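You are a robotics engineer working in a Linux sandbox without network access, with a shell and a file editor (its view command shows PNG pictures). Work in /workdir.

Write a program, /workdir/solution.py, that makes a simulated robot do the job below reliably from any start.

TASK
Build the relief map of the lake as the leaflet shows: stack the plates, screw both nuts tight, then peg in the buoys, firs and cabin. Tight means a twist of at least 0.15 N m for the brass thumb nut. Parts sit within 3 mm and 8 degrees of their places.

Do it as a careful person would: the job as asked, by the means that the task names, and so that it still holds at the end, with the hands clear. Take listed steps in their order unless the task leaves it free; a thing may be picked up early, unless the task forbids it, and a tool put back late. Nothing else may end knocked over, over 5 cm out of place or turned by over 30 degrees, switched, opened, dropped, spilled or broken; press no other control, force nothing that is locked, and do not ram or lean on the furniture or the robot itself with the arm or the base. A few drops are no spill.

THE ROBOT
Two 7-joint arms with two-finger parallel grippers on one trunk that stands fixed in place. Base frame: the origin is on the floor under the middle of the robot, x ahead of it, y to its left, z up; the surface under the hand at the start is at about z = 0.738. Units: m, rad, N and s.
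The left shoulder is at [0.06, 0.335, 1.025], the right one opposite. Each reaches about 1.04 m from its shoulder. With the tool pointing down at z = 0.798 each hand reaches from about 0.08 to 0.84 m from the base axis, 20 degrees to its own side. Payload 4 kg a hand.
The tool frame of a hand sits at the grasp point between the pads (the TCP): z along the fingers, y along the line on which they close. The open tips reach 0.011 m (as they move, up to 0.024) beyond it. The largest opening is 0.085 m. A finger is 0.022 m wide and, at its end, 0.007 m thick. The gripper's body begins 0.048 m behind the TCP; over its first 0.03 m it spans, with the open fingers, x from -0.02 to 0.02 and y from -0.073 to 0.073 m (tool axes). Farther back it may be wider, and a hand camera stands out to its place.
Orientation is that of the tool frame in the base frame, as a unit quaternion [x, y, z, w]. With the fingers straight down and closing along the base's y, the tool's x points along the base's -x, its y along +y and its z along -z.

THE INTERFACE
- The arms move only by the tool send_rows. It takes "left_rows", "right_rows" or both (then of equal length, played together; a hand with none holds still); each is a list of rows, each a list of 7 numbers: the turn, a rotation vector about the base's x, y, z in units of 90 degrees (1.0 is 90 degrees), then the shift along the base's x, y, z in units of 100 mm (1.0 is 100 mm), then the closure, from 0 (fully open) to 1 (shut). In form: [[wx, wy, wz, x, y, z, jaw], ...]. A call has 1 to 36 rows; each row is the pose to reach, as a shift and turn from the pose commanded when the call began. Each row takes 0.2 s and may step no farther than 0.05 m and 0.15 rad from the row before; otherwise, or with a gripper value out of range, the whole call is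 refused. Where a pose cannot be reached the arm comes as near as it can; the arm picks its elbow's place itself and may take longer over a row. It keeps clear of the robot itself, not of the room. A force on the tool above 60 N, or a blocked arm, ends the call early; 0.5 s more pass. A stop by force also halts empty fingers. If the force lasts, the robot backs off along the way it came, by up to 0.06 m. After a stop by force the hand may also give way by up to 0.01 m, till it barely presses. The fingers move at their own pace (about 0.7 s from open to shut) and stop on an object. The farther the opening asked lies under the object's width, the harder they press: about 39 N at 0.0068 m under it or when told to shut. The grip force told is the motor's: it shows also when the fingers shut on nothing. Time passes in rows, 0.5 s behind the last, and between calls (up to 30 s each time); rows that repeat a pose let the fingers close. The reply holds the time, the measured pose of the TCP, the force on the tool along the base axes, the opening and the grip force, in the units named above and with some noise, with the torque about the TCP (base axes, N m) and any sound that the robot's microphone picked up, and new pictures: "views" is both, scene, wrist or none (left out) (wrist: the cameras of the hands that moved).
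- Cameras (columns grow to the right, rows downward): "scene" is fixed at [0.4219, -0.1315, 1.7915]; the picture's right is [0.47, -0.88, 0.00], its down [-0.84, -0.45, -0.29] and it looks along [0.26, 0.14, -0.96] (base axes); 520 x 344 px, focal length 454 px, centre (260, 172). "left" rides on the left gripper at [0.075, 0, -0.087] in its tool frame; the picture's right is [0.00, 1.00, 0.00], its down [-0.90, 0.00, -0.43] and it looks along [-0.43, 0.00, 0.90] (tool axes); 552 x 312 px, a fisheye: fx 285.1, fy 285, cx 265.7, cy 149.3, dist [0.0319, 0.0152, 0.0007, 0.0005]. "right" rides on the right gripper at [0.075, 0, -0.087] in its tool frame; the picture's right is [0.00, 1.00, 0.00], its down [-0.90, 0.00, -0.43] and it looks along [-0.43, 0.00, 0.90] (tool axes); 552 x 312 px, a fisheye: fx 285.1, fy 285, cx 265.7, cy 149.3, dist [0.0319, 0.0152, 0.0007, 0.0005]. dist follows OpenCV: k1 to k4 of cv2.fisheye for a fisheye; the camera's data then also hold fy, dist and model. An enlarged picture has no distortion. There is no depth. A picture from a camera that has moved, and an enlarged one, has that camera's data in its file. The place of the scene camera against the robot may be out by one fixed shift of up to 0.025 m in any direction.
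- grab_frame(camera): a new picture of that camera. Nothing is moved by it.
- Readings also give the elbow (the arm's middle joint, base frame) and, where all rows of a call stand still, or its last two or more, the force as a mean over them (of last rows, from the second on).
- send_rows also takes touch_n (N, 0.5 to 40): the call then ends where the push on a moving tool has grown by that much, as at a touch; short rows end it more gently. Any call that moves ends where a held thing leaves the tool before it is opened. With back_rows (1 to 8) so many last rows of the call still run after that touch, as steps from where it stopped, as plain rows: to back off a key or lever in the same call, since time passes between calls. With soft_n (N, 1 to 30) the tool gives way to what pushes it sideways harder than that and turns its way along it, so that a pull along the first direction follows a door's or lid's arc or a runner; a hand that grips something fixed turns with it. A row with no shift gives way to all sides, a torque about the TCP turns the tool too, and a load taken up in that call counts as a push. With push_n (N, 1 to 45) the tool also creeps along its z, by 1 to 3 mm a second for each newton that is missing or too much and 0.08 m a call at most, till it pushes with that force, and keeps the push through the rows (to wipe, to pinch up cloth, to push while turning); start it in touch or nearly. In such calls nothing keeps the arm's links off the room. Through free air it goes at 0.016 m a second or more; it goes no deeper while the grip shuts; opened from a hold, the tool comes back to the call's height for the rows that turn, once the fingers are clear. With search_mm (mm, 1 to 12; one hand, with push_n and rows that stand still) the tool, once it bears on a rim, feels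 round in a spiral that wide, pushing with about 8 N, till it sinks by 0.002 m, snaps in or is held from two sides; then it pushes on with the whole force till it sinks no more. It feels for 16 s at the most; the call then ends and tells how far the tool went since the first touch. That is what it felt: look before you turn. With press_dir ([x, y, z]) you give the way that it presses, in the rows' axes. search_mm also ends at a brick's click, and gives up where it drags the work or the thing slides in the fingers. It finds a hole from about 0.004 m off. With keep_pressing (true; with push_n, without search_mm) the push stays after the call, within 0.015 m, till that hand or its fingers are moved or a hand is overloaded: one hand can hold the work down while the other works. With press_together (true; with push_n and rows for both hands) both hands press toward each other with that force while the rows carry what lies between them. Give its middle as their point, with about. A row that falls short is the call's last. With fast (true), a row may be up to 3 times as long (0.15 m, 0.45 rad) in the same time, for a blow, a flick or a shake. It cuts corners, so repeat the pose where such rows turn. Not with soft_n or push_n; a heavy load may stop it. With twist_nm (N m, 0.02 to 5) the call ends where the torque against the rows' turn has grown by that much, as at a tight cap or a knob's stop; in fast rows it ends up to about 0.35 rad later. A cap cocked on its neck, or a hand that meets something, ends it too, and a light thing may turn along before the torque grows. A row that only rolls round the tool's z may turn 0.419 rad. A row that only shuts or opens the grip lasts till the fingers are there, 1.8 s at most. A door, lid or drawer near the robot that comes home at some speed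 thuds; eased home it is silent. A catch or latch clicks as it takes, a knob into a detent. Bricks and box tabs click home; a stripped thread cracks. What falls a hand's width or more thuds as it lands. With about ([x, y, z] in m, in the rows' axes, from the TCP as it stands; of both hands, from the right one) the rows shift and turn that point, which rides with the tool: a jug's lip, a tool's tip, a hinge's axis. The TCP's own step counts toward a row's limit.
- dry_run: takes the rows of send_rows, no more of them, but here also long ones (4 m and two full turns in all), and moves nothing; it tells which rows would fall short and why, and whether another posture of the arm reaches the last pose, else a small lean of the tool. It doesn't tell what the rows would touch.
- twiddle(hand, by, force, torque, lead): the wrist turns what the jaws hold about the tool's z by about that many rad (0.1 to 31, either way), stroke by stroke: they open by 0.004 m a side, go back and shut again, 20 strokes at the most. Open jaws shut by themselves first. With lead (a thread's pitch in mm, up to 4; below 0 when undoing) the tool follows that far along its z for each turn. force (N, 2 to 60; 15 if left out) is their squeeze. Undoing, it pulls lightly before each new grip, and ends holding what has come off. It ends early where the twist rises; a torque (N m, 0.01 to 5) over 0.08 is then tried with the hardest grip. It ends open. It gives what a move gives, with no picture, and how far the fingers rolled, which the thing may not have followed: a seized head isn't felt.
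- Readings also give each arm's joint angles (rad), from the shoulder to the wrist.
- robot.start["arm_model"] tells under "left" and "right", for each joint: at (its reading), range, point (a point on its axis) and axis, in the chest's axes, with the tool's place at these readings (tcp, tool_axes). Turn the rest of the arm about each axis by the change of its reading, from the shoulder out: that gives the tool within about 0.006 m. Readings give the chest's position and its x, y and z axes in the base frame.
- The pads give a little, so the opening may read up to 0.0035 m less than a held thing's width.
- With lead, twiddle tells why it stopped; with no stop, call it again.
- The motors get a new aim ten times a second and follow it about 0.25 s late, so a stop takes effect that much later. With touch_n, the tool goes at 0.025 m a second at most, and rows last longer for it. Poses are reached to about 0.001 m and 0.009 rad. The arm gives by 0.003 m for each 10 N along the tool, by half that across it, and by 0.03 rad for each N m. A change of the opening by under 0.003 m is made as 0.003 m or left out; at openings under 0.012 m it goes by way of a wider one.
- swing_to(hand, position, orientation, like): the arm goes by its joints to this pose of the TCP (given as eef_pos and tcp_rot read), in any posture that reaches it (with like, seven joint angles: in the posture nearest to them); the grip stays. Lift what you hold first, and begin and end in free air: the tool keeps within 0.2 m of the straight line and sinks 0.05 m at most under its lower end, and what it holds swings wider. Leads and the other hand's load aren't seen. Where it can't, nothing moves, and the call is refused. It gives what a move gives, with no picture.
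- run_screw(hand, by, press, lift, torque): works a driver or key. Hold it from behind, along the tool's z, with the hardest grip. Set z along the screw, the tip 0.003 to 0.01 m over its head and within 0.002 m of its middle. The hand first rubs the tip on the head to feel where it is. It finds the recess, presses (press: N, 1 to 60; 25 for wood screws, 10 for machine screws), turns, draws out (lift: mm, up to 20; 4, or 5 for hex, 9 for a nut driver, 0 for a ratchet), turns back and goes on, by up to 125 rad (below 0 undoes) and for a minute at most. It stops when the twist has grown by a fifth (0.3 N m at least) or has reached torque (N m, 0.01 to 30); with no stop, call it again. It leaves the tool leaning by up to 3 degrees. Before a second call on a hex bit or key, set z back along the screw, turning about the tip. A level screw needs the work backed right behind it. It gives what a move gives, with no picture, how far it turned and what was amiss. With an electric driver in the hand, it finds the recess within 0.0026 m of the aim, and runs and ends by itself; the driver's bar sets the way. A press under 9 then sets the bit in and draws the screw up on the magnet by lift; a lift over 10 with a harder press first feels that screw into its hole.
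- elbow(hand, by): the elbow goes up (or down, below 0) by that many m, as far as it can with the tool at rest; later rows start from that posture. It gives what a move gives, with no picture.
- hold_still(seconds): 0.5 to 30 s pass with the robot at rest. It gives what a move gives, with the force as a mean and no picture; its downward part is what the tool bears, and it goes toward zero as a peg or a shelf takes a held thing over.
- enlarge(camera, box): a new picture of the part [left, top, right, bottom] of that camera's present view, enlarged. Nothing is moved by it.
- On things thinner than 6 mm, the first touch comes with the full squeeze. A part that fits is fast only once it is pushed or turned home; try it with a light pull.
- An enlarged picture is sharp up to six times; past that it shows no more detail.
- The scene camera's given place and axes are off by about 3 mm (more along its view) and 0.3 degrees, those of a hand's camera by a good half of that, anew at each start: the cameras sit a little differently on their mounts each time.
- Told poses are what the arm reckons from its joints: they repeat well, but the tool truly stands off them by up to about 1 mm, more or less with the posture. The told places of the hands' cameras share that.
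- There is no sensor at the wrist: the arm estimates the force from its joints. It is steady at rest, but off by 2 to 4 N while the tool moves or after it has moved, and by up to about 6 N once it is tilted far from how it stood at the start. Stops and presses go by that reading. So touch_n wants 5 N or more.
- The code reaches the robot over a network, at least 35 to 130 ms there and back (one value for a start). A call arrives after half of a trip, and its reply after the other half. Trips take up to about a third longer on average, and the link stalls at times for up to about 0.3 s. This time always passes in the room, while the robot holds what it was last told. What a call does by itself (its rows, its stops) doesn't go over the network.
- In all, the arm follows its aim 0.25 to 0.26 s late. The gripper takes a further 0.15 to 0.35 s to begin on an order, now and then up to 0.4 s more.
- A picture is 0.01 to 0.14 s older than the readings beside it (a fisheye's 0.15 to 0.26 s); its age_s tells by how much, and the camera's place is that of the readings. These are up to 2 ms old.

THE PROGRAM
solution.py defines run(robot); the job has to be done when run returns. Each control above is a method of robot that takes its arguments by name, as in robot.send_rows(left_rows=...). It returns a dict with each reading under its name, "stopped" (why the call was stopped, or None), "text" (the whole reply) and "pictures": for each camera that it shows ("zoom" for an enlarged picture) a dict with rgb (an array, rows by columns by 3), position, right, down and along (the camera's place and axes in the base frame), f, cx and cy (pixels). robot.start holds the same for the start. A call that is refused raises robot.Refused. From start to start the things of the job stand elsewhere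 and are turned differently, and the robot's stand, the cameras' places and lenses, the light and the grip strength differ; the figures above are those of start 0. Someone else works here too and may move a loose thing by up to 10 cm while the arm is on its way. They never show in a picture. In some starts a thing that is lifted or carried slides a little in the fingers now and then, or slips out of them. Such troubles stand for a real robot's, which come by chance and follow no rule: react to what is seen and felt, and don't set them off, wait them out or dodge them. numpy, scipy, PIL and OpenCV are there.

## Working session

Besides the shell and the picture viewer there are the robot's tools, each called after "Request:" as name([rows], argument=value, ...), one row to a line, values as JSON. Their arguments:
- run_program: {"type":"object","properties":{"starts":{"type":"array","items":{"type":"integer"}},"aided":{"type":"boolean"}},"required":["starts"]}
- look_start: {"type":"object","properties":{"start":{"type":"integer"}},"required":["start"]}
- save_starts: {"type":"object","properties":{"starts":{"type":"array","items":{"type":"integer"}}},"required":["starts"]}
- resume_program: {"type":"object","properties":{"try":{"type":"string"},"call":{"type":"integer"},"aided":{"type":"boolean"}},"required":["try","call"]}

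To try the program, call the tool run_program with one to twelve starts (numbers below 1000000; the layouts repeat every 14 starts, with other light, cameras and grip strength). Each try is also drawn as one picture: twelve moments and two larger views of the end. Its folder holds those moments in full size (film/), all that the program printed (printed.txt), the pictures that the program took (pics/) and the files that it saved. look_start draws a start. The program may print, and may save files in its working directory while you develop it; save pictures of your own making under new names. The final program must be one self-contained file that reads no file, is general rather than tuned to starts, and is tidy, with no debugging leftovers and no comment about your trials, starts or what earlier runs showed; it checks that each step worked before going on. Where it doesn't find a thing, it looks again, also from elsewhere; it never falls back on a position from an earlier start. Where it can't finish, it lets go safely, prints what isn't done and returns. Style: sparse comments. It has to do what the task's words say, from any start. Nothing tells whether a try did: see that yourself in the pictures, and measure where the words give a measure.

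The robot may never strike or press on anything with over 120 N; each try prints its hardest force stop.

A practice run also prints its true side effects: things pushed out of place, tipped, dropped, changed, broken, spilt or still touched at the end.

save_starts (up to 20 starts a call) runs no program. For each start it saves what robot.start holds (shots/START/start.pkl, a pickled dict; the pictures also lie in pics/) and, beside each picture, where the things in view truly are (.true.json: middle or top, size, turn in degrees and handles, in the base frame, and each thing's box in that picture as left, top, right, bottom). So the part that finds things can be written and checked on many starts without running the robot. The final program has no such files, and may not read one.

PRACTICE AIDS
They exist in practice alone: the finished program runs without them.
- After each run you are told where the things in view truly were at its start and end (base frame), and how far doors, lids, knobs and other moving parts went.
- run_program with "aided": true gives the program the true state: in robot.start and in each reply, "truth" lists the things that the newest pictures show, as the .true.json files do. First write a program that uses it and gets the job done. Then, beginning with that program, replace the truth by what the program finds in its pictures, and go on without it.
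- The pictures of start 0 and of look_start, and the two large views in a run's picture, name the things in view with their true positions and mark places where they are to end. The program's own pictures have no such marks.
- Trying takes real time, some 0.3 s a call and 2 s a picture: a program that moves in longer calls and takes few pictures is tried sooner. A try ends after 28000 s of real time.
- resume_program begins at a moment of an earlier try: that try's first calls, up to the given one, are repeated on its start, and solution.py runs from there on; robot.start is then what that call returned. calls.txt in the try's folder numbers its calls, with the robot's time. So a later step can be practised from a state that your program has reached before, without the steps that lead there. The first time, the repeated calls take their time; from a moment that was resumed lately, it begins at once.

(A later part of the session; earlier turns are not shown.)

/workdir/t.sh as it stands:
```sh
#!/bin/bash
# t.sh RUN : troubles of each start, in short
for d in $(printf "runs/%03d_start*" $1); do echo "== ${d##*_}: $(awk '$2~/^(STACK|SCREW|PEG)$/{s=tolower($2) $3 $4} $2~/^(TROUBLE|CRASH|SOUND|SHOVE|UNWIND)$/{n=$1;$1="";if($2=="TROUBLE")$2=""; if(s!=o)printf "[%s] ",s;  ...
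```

Request:
run_program(starts=[98,99,100,101,102,103,104,106,108,111])

```text
start 98: the program ran to its end; ended at 2740 s after 1448 calls; force stops 0; side effects: none; picture: runs/041_start98/film.png
truly, at the start (base frame, m): purple contour plate middle [0.766, 0.263, 0.737], turned -93.0 degrees; blue contour plate middle [0.593, -0.233, 0.737], turned -89.0 degrees; teal contour plate middle [0.529, 0.28, 0.737], turned -78.0 degrees; green contour plate middle [0.766, -0.238, 0.737], turned -91.0 degrees; red buoy peg middle [0.827, 0.2, 0.758], turned 18.0 degrees; red buoy peg middle [0.534, -0.228, 0.758], turned 159.0 degrees; yellow buoy peg middle [0.741, -0.25, 0.75], turned -12.0 degrees; yellow buoy peg middle [0.587, -0.306, 0.758], turned 55.0 degrees; white buoy peg middle [0.646, 0.104, 0.75], turned 138.0 degrees; white buoy peg middle [0.608, 0.026, 0.739], turned -106.0 degrees; little fir middle [0.57, 0.324, 0.76], turned -88.0 degrees; little fir middle [0.499, -0.107, 0.752], turned -160.0 degrees; little fir middle [0.674, -0.106, 0.752], turned -1.0 degrees; little cabin middle [0.459, -0.152, 0.746], turned 30.0 degrees; brass thumb nut middle [0.712, -0.397, 0.74], turned -166.0 degrees; brass thumb nut middle [0.642, -0.39, 0.74], turned 160.0 degrees
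truly, at the end (base frame, m): purple contour plate middle [0.735, 0.021, 0.751], turned -90.0 degrees; blue contour plate middle [0.735, 0.021, 0.759], turned -90.0 degrees; teal contour plate middle [0.735, 0.021, 0.767], turned -90.0 degrees; green contour plate middle [0.735, 0.02, 0.775], turned -90.0 degrees; red buoy peg middle [0.729, 0.059, 0.773], turned -85.0 degrees; red buoy peg middle [0.77, -0.013, 0.781], turned -155.0 degrees; yellow buoy peg middle [0.776, 0.057, 0.781], turned 14.0 degrees; yellow buoy peg middle [0.729, -0.034, 0.773], turned 84.0 degrees; white buoy peg middle [0.744, 0.037, 0.765], turned 152.0 degrees; white buoy peg middle [0.708, -0.033, 0.781], turned -160.0 degrees; little fir middle [0.795, -0.033, 0.791], turned -117.0 degrees; little fir middle [0.792, 0.108, 0.791], turned -131.0 degrees; little fir middle [0.711, 0.111, 0.791], turned -62.0 degrees; little cabin middle [0.679, -0.061, 0.785], turned 90.0 degrees; brass thumb nut middle [0.681, 0.106, 0.786], turned -1.0 degrees; brass thumb nut middle [0.79, -0.065, 0.786], turned -17.0 degrees
The map is built.

start 99: the program ran to its end; ended at 5345 s after 2930 calls; force stops 0; side effects: none; picture: runs/041_start99/film.png
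truly, at the start (base frame, m): purple contour plate middle [0.773, 0.362, 0.753], turned -94.0 degrees; blue contour plate middle [0.455, -0.16, 0.753], turned 17.0 degrees; teal contour plate middle [0.536, 0.373, 0.753], turned -102.0 degrees; green contour plate middle [0.766, -0.133, 0.753], turned -79.0 degrees; red buoy peg middle [0.827, 0.121, 0.766], turned -87.0 degrees; red buoy peg middle [0.538, 0.363, 0.755], turned -177.0 degrees; yellow buoy peg middle [0.632, 0.316, 0.755], turned -95.0 degrees; yellow buoy peg middle [0.831, -0.205, 0.774], turned -88.0 degrees; white buoy peg middle [0.573, 0.243, 0.755], turned 161.0 degrees; white buoy peg middle [0.581, 0.303, 0.774], turned -172.0 degrees; little fir middle [0.623, 0.109, 0.768], turned -56.0 degrees; little fir middle [0.621, -0.097, 0.768], turned -121.0 degrees; little fir middle [0.633, -0.034, 0.768], turned 80.0 degrees; little cabin middle [0.516, -0.143, 0.77], turned -106.0 degrees; brass thumb nut middle [0.674, -0.326, 0.756], turned -103.0 degrees; brass thumb nut middle [0.617, -0.295, 0.756], turned -115.0 degrees
truly, at the end (base frame, m): purple contour plate middle [0.72, 0.113, 0.767], turned -92.0 degrees; blue contour plate middle [0.719, 0.114, 0.775], turned -93.0 degrees; teal contour plate middle [0.719, 0.114, 0.783], turned -92.0 degrees; green contour plate middle [0.72, 0.113, 0.791], turned -92.0 degrees; red buoy peg middle [0.718, 0.107, 0.771], turned 129.0 degrees; red buoy peg middle [0.715, 0.152, 0.789], turned 105.0 degrees; yellow buoy peg middle [0.761, 0.148, 0.797], turned -172.0 degrees; yellow buoy peg middle [0.711, 0.059, 0.789], turned -4.0 degrees; white buoy peg middle [0.691, 0.061, 0.797], turned 135.0 degrees; white buoy peg middle [0.729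, 0.129, 0.781], turned 153.0 degrees; little fir middle [0.514, -0.029, 0.756], turned 101.0 degrees; little fir middle [0.778, 0.058, 0.807], turned -49.0 degrees; little fir middle [0.78, 0.199, 0.807], turned 92.0 degrees; little cabin middle [0.752, 0.45, 0.762], turned -90.0 degrees; brass thumb nut middle [0.668, 0.201, 0.802], turned 79.0 degrees; brass thumb nut middle [0.772, 0.027, 0.802], turned 58.0 degrees
Not done: pegging a red buoy into the teal plate, pegging a fir into the green plate, pegging a cabin into the green plate

start 100: the program ran to its end; ended at 4296 s after 2229 calls; force stops 0; side effects: none; picture: runs/041_start100/film.png
truly, at the start (base frame, m): purple contour plate middle [0.765, 0.38, 0.744], turned -93.0 degrees; blue contour plate middle [0.558, -0.143, 0.744], turned -62.0 degrees; teal contour plate middle [0.456, 0.39, 0.744], turned -112.0 degrees; green contour plate middle [0.762, -0.125, 0.744], turned -92.0 degrees; red buoy peg middle [0.708, 0.457, 0.765], turned 108.0 degrees; red buoy peg middle [0.616, -0.222, 0.765], turned 72.0 degrees; yellow buoy peg middle [0.77, -0.048, 0.765], turned 60.0 degrees; yellow buoy peg middle [0.624, 0.058, 0.757], turned 148.0 degrees; white buoy peg middle [0.668, 0.261, 0.757], turned -52.0 degrees; white buoy peg middle [0.935, 0.406, 0.757], turned -50.0 degrees; little fir middle [0.672, -0.147, 0.747], turned -55.0 degrees; little fir middle [0.515, 0.033, 0.766], turned -50.0 degrees; little fir middle [0.614, 0.387, 0.759], turned -126.0 degrees; little cabin middle [0.709, 0.343, 0.761], turned -6.0 degrees; brass thumb nut middle [0.668, -0.303, 0.747], turned -89.0 degrees; brass thumb nut middle [0.453, -0.309, 0.747], turned 44.0 degrees
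truly, at the end (base frame, m): purple contour plate middle [0.726, 0.108, 0.758], turned -91.0 degrees; blue contour plate middle [0.726, 0.109, 0.766], turned -91.0 degrees; teal contour plate middle [0.725, 0.109, 0.774], turned -91.0 degrees; green contour plate middle [0.726, 0.108, 0.782], turned -91.0 degrees; red buoy peg middle [0.76, 0.074, 0.788], turned 101.0 degrees; yellow buoy peg middle [0.719, 0.054, 0.78], turned 141.0 degrees; yellow buoy peg middle [0.766, 0.144, 0.788], turned -174.0 degrees; white buoy peg middle [0.735, 0.124, 0.772], turned -38.0 degrees; white buoy peg middle [0.697, 0.055, 0.788], turned -47.0 degrees; little fir middle [0.703, 0.199, 0.798], turned 152.0 degrees; little fir middle [0.784, 0.195, 0.798], turned -125.0 degrees; little fir middle [0.784, 0.054, 0.798], turned -68.0 degrees; little cabin middle [0.669, 0.027, 0.792], turned -91.0 degrees; brass thumb nut middle [0.779, 0.023, 0.793], turned 47.0 degrees; brass thumb nut middle [0.672, 0.195, 0.793], turned -107.0 degrees
The map is built.

start 101: the program ran to its end; ended at 3627 s after 1857 calls; force stops 0; side effects: none; picture: runs/041_start101/film.png
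truly, at the start (base frame, m): purple contour plate middle [0.803, 0.321, 0.747], turned -110.0 degrees; blue contour plate middle [0.529, -0.215, 0.747], turned -90.0 degrees; teal contour plate middle [0.612, 0.286, 0.747], turned -93.0 degrees; green contour plate middle [0.739, -0.197, 0.747], turned -96.0 degrees; red buoy peg middle [0.46, -0.202, 0.768], turned -173.0 degrees; red buoy peg middle [0.628, -0.133, 0.76], turned -177.0 degrees; yellow buoy peg middle [0.607, 0.267, 0.76], turned 115.0 degrees; yellow buoy peg middle [0.747, 0.316, 0.768], turned 170.0 degrees; white buoy peg middle [0.707, -0.1, 0.768], turned 83.0 degrees; white buoy peg middle [0.712, 0.273, 0.768], turned 126.0 degrees; little fir middle [0.44, 0.207, 0.762], turned 7.0 degrees; little fir middle [0.488, 0.091, 0.762], turned 61.0 degrees; little fir middle [0.475, 0.138, 0.762], turned -10.0 degrees; little cabin middle [0.445, -0.045, 0.756], turned 41.0 degrees; brass thumb nut middle [0.69, -0.385, 0.75], turned 129.0 degrees; brass thumb nut middle [0.57, -0.35, 0.75], turned 92.0 degrees
truly, at the end (base frame, m): purple contour plate middle [0.747, 0.037, 0.761], turned -95.0 degrees; blue contour plate middle [0.746, 0.037, 0.769], turned -94.0 degrees; teal contour plate middle [0.747, 0.037, 0.777], turned -94.0 degrees; green contour plate middle [0.747, 0.037, 0.785], turned -95.0 degrees; red buoy peg middle [0.779, 0.0, 0.791], turned -134.0 degrees; red buoy peg middle [0.743, 0.076, 0.783], turned 163.0 degrees; yellow buoy peg middle [0.79, 0.07, 0.791], turned 141.0 degrees; yellow buoy peg middle [0.736, -0.017, 0.783], turned 132.0 degrees; white buoy peg middle [0.716, -0.015, 0.791], turned 119.0 degrees; white buoy peg middle [0.757, 0.052, 0.775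], turned 133.0 degrees; little fir middle [0.811, 0.12, 0.801], turned 161.0 degrees; little fir middle [0.802, -0.021, 0.801], turned 53.0 degrees; little fir middle [0.839, 0.051, 0.75], turned -71.0 degrees; little cabin middle [0.685, -0.04, 0.795], turned -95.0 degrees; brass thumb nut middle [0.795, -0.052, 0.796], turned -41.0 degrees; brass thumb nut middle [0.698, 0.126, 0.796], turned -100.0 degrees
The map is built.

start 102: the program ran to its end; ended at 4681 s after 2545 calls; force stops 0; side effects: none; picture: runs/041_start102/film.png
truly, at the start (base frame, m): purple contour plate middle [0.734, 0.444, 0.741], turned -84.0 degrees; blue contour plate middle [0.473, -0.063, 0.741], turned -126.0 degrees; teal contour plate middle [0.505, 0.508, 0.741], turned -44.0 degrees; green contour plate middle [0.732, -0.077, 0.741], turned -81.0 degrees; red buoy peg middle [0.754, 0.373, 0.762], turned -109.0 degrees; red buoy peg middle [0.794, 0.394, 0.762], turned -23.0 degrees; yellow buoy peg middle [0.463, 0.453, 0.762], turned -94.0 degrees; yellow buoy peg middle [0.485, 0.139, 0.754], turned -176.0 degrees; white buoy peg middle [0.431, 0.079, 0.754], turned -151.0 degrees; white buoy peg middle [0.535, 0.418, 0.762], turned -172.0 degrees; little fir middle [0.458, -0.103, 0.764], turned -32.0 degrees; little fir middle [0.766, 0.074, 0.756], turned -93.0 degrees; little fir middle [0.655, -0.215, 0.756], turned -158.0 degrees; little cabin middle [0.425, 0.236, 0.75], turned 149.0 degrees; brass thumb nut middle [0.823, -0.227, 0.744], turned 133.0 degrees; brass thumb nut middle [0.754, -0.225, 0.744], turned 91.0 degrees
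truly, at the end (base frame, m): purple contour plate middle [0.725, 0.222, 0.755], turned -86.0 degrees; blue contour plate middle [0.725, 0.222, 0.763], turned -86.0 degrees; teal contour plate middle [0.725, 0.222, 0.771], turned -86.0 degrees; green contour plate middle [0.725, 0.222, 0.779], turned -86.0 degrees; red buoy peg middle [0.762, 0.191, 0.785], turned -114.0 degrees; red buoy peg middle [0.713, 0.263, 0.778], turned -72.0 degrees; yellow buoy peg middle [0.723, 0.167, 0.777], turned -38.0 degrees; yellow buoy peg middle [0.762, 0.261, 0.785], turned -9.0 degrees; white buoy peg middle [0.732, 0.238, 0.769], turned -74.0 degrees; white buoy peg middle [0.702, 0.166, 0.785], turned 139.0 degrees; little fir middle [0.776, 0.314, 0.795], turned 56.0 degrees; little fir middle [0.695, 0.311, 0.795], turned -101.0 degrees; little fir middle [0.788, 0.173, 0.795], turned -81.0 degrees; little cabin middle [0.675, 0.137, 0.789], turned -86.0 degrees; brass thumb nut middle [0.785, 0.14, 0.79], turned 154.0 degrees; brass thumb nut middle [0.664, 0.303, 0.79], turned -66.0 degrees
The map is built.

start 103: the program ran to its end; ended at 2626 s after 1408 calls; force stops 0; side effects: none; picture: runs/041_start103/film.png
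truly, at the start (base frame, m): purple contour plate middle [0.75, 0.365, 0.741], turned -93.0 degrees; blue contour plate middle [0.527, -0.169, 0.741], turned -63.0 degrees; teal contour plate middle [0.527, 0.376, 0.741], turned 90.0 degrees; green contour plate middle [0.723, -0.135, 0.741], turned -92.0 degrees; red buoy peg middle [0.539, 0.226, 0.754], turned -149.0 degrees; red buoy peg middle [0.648, 0.356, 0.754], turned 106.0 degrees; yellow buoy peg middle [0.493, -0.139, 0.762], turned 57.0 degrees; yellow buoy peg middle [0.795, -0.062, 0.762], turned -50.0 degrees; white buoy peg middle [0.834, -0.067, 0.754], turned -160.0 degrees; white buoy peg middle [0.727, -0.035, 0.762], turned -7.0 degrees; little fir middle [0.64, 0.463, 0.756], turned 128.0 degrees; little fir middle [0.511, -0.218, 0.764], turned -15.0 degrees; little fir middle [0.711, 0.372, 0.764], turned 137.0 degrees; little cabin middle [0.72, 0.31, 0.758], turned -123.0 degrees; brass thumb nut middle [0.758, -0.3, 0.744], turned 140.0 degrees; brass thumb nut middle [0.558, -0.327, 0.744], turned -85.0 degrees
truly, at the end (base frame, m): purple contour plate middle [0.714, 0.089, 0.755], turned -89.0 degrees; blue contour plate middle [0.713, 0.089, 0.763], turned -89.0 degrees; teal contour plate middle [0.713, 0.089, 0.771], turned -89.0 degrees; green contour plate middle [0.713, 0.089, 0.779], turned -89.0 degrees; red buoy peg middle [0.749, 0.056, 0.785], turned 166.0 degrees; red buoy peg middle [0.707, 0.127, 0.777], turned 46.0 degrees; yellow buoy peg middle [0.708, 0.034, 0.777], turned 134.0 degrees; white buoy peg middle [0.688, 0.035, 0.785], turned 11.0 degrees; little fir middle [0.77, 0.178, 0.795], turned 98.0 degrees; little fir middle [0.688, 0.179, 0.795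], turned 27.0 degrees; little fir middle [0.774, 0.037, 0.795], turned 95.0 degrees; little cabin middle [0.659, 0.007, 0.789], turned -89.0 degrees; brass thumb nut middle [0.77, 0.005, 0.79], turned -89.0 degrees; brass thumb nut middle [0.657, 0.173, 0.79], turned 81.0 degrees
The map is built.

start 104: the program ran to its end; ended at 2700 s after 1479 calls; force stops 0; side effects: none; picture: runs/041_start104/film.png
truly, at the start (base frame, m): purple contour plate middle [0.773, 0.389, 0.752], turned -87.0 degrees; blue contour plate middle [0.565, -0.111, 0.752], turned -89.0 degrees; teal contour plate middle [0.556, 0.382, 0.752], turned -87.0 degrees; green contour plate middle [0.735, -0.117, 0.752], turned -87.0 degrees; red buoy peg middle [0.601, 0.473, 0.773], turned 18.0 degrees; red buoy peg middle [0.766, 0.257, 0.765], turned -115.0 degrees; yellow buoy peg middle [0.74, 0.006, 0.765], turned -58.0 degrees; yellow buoy peg middle [0.393, 0.254, 0.765], turned 37.0 degrees; white buoy peg middle [0.709, -0.292, 0.765], turned -178.0 degrees; white buoy peg middle [0.662, 0.418, 0.765], turned 147.0 degrees; little fir middle [0.82, 0.033, 0.767], turned -69.0 degrees; little fir middle [0.455, -0.201, 0.755], turned 116.0 degrees; little fir middle [0.623, -0.244, 0.767], turned 88.0 degrees; little cabin middle [0.751, 0.47, 0.769], turned 166.0 degrees; brass thumb nut middle [0.845, -0.176, 0.755], turned 101.0 degrees; brass thumb nut middle [0.712, -0.334, 0.755], turned 112.0 degrees
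truly, at the end (base frame, m): purple contour plate middle [0.713, 0.125, 0.766], turned -89.0 degrees; blue contour plate middle [0.712, 0.125, 0.774], turned -89.0 degrees; teal contour plate middle [0.712, 0.125, 0.782], turned -89.0 degrees; green contour plate middle [0.713, 0.125, 0.79], turned -89.0 degrees; red buoy peg middle [0.705, 0.163, 0.788], turned -52.0 degrees; red buoy peg middle [0.747, 0.092, 0.796], turned -98.0 degrees; yellow buoy peg middle [0.751, 0.162, 0.796], turned -114.0 degrees; yellow buoy peg middle [0.707, 0.07, 0.788], turned 76.0 degrees; white buoy peg middle [0.687, 0.07, 0.796], turned -129.0 degrees; little fir middle [0.768, 0.214, 0.806], turned -70.0 degrees; little fir middle [0.687, 0.214, 0.806], turned -165.0 degrees; little fir middle [0.774, 0.073, 0.806], turned 74.0 degrees; little cabin middle [0.66, 0.042, 0.8], turned 91.0 degrees; brass thumb nut middle [0.77, 0.041, 0.801], turned -128.0 degrees; peg board middle [0.548, 0.122, 0.755], turned -88.0 degrees
The map is built.

start 106: the program ran to its end; ended at 2506 s after 1268 calls; force stops 0; side effects: none; picture: runs/041_start106/film.png
truly, at the start (base frame, m): purple contour plate middle [0.761, 0.3, 0.739], turned -95.0 degrees; blue contour plate middle [0.558, -0.206, 0.739], turned 81.0 degrees; teal contour plate middle [0.499, 0.336, 0.739], turned -151.0 degrees; green contour plate middle [0.743, -0.207, 0.739], turned -88.0 degrees; red buoy peg middle [0.812, 0.284, 0.761], turned -107.0 degrees; red buoy peg middle [0.69, 0.175, 0.753], turned 9.0 degrees; yellow buoy peg middle [0.822, 0.227, 0.761], turned -146.0 degrees; yellow buoy peg middle [0.584, 0.189, 0.753], turned 55.0 degrees; white buoy peg middle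 [0.756, -0.207, 0.753], turned 125.0 degrees; white buoy peg middle [0.469, 0.195, 0.753], turned -18.0 degrees; little fir middle [0.594, -0.077, 0.755], turned -17.0 degrees; little fir middle [0.598, -0.19, 0.763], turned 120.0 degrees; little fir middle [0.666, 0.284, 0.755], turned -104.0 degrees; little cabin middle [0.398, -0.04, 0.749], turned 92.0 degrees; brass thumb nut middle [0.612, -0.344, 0.742], turned -110.0 degrees; brass thumb nut middle [0.686, -0.404, 0.742], turned -119.0 degrees
truly, at the end (base frame, m): purple contour plate middle [0.722, 0.034, 0.753], turned -93.0 degrees; blue contour plate middle [0.721, 0.035, 0.761], turned -93.0 degrees; teal contour plate middle [0.721, 0.035, 0.769], turned -93.0 degrees; green contour plate middle [0.721, 0.035, 0.777], turned -93.0 degrees; red buoy peg middle [0.536, 0.042, 0.759], turned -139.0 degrees; red buoy peg middle [0.69, 0.175, 0.753], turned 9.0 degrees; yellow buoy peg middle [0.576, -0.001, 0.759], turned -177.0 degrees; yellow buoy peg middle [0.584, 0.189, 0.753], turned 55.0 degrees; white buoy peg middle [0.756, -0.207, 0.753], turned 125.0 degrees; white buoy peg middle [0.469, 0.195, 0.753], turned -18.0 degrees; little fir middle [0.594, -0.077, 0.755], turned -17.0 degrees; little fir middle [0.539, 0.126, 0.761], turned 147.0 degrees; little fir middle [0.577, 0.041, 0.761], turned -137.0 degrees; little cabin middle [0.398, -0.04, 0.749], turned 92.0 degrees; brass thumb nut middle [0.418, 0.273, 0.746], turned 41.0 degrees; brass thumb nut middle [0.671, 0.123, 0.788], turned 27.0 degrees
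Not done: tightening a nut, pegging a white buoy into the purple plate, pegging a red buoy into the blue plate, pegging a yellow buoy into the blue pl

start 108: the program ran to its end; ended at 3556 s after 1851 calls; force stops 0; side effects: none; picture: runs/041_start108/film.png
truly, at the start (base frame, m): purple contour plate middle [0.786, 0.292, 0.739], turned -88.0 degrees; blue contour plate middle [0.572, -0.25, 0.739], turned -93.0 degrees; teal contour plate middle [0.585, 0.283, 0.739], turned -116.0 degrees; green contour plate middle [0.787, -0.286, 0.739], turned -175.0 degrees; red buoy peg middle [0.795, 0.377, 0.76], turned -16.0 degrees; red buoy peg middle [0.851, 0.047, 0.752], turned 127.0 degrees; yellow buoy peg middle [0.685, 0.256, 0.752], turned -35.0 degrees; yellow buoy peg middle [0.616, 0.259, 0.76], turned 60.0 degrees; white buoy peg middle [0.65, -0.057, 0.752], turned -148.0 degrees; white buoy peg middle [0.46, 0.245, 0.752], turned -169.0 degrees; little fir middle [0.67, 0.303, 0.762], turned 90.0 degrees; little fir middle [0.604, -0.345, 0.762], turned 180.0 degrees; little fir middle [0.464, 0.101, 0.754], turned 156.0 degrees; little cabin middle [0.661, -0.192, 0.746], turned 170.0 degrees; brass thumb nut middle [0.689, -0.453, 0.742], turned 113.0 degrees; brass thumb nut middle [0.555, -0.396, 0.742], turned -102.0 degrees
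truly, at the end (base frame, m): purple contour plate middle [0.747, 0.028, 0.753], turned -93.0 degrees; blue contour plate middle [0.747, 0.028, 0.761], turned -93.0 degrees; teal contour plate middle [0.747, 0.028, 0.769], turned -93.0 degrees; green contour plate middle [0.747, 0.028, 0.777], turned -93.0 degrees; red buoy peg middle [0.743, 0.067, 0.775], turned -141.0 degrees; red buoy peg middle [0.78, -0.007, 0.783], turned 155.0 degrees; yellow buoy peg middle [0.789, 0.062, 0.783], turned -55.0 degrees; yellow buoy peg middle [0.738, -0.026, 0.775], turned 26.0 degrees; white buoy peg middle [0.756, 0.044, 0.767], turned -136.0 degrees; white buoy peg middle [0.718, -0.025, 0.783], turned 145.0 degrees; little fir middle [0.808, 0.113, 0.793], turned 84.0 degrees; little fir middle [0.804, -0.028, 0.793], turned -124.0 degrees; little fir middle [0.727, 0.119, 0.793], turned 87.0 degrees; little cabin middle [0.688, -0.051, 0.787], turned -93.0 degrees; brass thumb nut middle [0.798, -0.059, 0.788], turned 118.0 degrees; brass thumb nut middle [0.696, 0.116, 0.788], turned 85.0 degrees
The map is built.

start 111: the program ran to its end; ended at 3740 s after 1983 calls; force stops 0; side effects: none; picture: runs/041_start111/film.png
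truly, at the start (base frame, m): purple contour plate middle [0.767, 0.299, 0.74], turned -85.0 degrees; blue contour plate middle [0.462, -0.214, 0.74], turned -52.0 degrees; teal contour plate middle [0.44, 0.287, 0.74], turned 63.0 degrees; green contour plate middle [0.786, -0.246, 0.74], turned -79.0 degrees; red buoy peg middle [0.408, 0.312, 0.761], turned 145.0 degrees; red buoy peg middle [0.601, -0.154, 0.753], turned -119.0 degrees; yellow buoy peg middle [0.852, -0.04, 0.753], turned 141.0 degrees; yellow buoy peg middle [0.656, 0.177, 0.753], turned -112.0 degrees; white buoy peg middle [0.632, -0.225, 0.753], turned -24.0 degrees; white buoy peg middle [0.698, -0.104, 0.753], turned -89.0 degrees; little fir middle [0.454, 0.345, 0.763], turned 113.0 degrees; little fir middle [0.668, -0.168, 0.755], turned -61.0 degrees; little fir middle [0.511, 0.277, 0.763], turned 138.0 degrees; little cabin middle [0.382, 0.227, 0.758], turned -133.0 degrees; brass thumb nut middle [0.675, -0.453, 0.743], turned -68.0 degrees; brass thumb nut middle [0.663, -0.326, 0.743], turned 172.0 degrees
truly, at the end (base frame, m): purple contour plate middle [0.726, 0.033, 0.754], turned -89.0 degrees; blue contour plate middle [0.726, 0.033, 0.762], turned -89.0 degrees; teal contour plate middle [0.725, 0.033, 0.77], turned -89.0 degrees; green contour plate middle [0.726, 0.034, 0.778], turned -89.0 degrees; red buoy peg middle [0.76, 0.0, 0.784], turned -144.0 degrees; red buoy peg middle [0.72, 0.071, 0.776], turned -134.0 degrees; yellow buoy peg middle [0.721, -0.021, 0.776], turned -109.0 degrees; white buoy peg middle [0.7, -0.021, 0.784], turned -69.0 degrees; white buoy peg middle [0.735, 0.049, 0.768], turned -76.0 degrees; little fir middle [0.787, -0.019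, 0.794], turned 40.0 degrees; little fir middle [0.782, 0.122, 0.794], turned -68.0 degrees; little fir middle [0.702, 0.123, 0.794], turned 157.0 degrees; little cabin middle [0.673, -0.049, 0.789], turned 91.0 degrees; brass thumb nut middle [0.67, 0.118, 0.789], turned 90.0 degrees; brass thumb nut middle [0.782, -0.051, 0.789], turned -8.0 degrees
The map is built.
```

```bash
cd /workdir && ./t.sh 41 | cut -c1-220 | head -150
```

```text
== start100: [screw(-85,-55)] #340 UNWIND; #359 SOUND {'heard': 'thud'}; #359 DROP nut side; [screw(85,55)] #659 UNWIND; #675 right arm was stopped: stopped in row 7 (right hand): held t; #720 right hand did not arrive: 
== start101: [peg(yellow,teal,(-35.9500,40.0000))] #1021 yellow buoy has moved; #1027 UNWIND; [peg(fir,green,(53,60))] #1117 right hand did not arrive: stopped in row 7 (right hand): he; [peg(fir,green,(-88,57))] #1206 D
== start102: [stackblue] #172 left arm was stopped: stopped in row 6 (left hand): held thi; [stackteal] #253 left hand did not arrive: stopped in row 9 (left hand): held; [screw(-85,-55)] #412 DROP nut top; [screw(85,55)
== start103: [peg(white,teal,(54.0000,-26.5000))] #926 DROP white top; #962 white part is not where it was; [peg(yellow,teal,(-35.9500,40.0000))] #1112 DROP yellow top; [peg(fir,green,(-90,-24))] #1270 DROP fir top; 
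== start104: [screw(-85,-55)] #270 UNWIND; [peg(red,blue,(-38.4500,-6.0000))] #721"; [peg(yellow,teal,(-35.9500,40.0000))] #919 DROP yellow top; [peg(fir,green,(-90,-24))] #1135 DROP fir side; [peg(cabin,green,(82,-55))]
== start106: [stackblue] #201 blue plate has moved; [screw(-85,-55)] #378 DROP nut side; [screw(85,55)] #710 UNWIND; #736 SOUND {'heard': 'thud'}; #736 DROP nut side; #802 nut has moved; #850 right hand did not arrive: s
== start108: [stackpurple] #82 purple plate has slid too far; [screw(85,55)] #560 UNWIND; #586 DROP nut top; #635 there was no good grip on nut; [peg(red,teal,(33.5500,34.6000))] #1058 there was no good grip on red buoy;
== start111: [stackteal] #146 left hand did not arrive: stopped in row 8 (left hand): held; #253 left hand did not arrive: stopped in row 6 (left hand): held; #323 left arm was stopped: stopped in row 8 (left hand): held
== start98: [screw(85,55)] #526 UNWIND; [peg(red,blue,(-38.4500,-6.0000))] #805 DROP red top; [peg(white,teal,(54.0000,-26.5000))] #1005 DROP white side; [peg(yellow,teal,(-35.9500,40.0000))] #1183 DROP yellow side; 
== start99: [stackblue] #110 left arm was stopped: stopped in row 8 (left hand): held thi; [screw(-85,-55)] #351 UNWIND; [peg(red,blue,(-38.4500,-6.0000))] #858 DROP red top; #908 there was no good grip on red buoy; #986
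```

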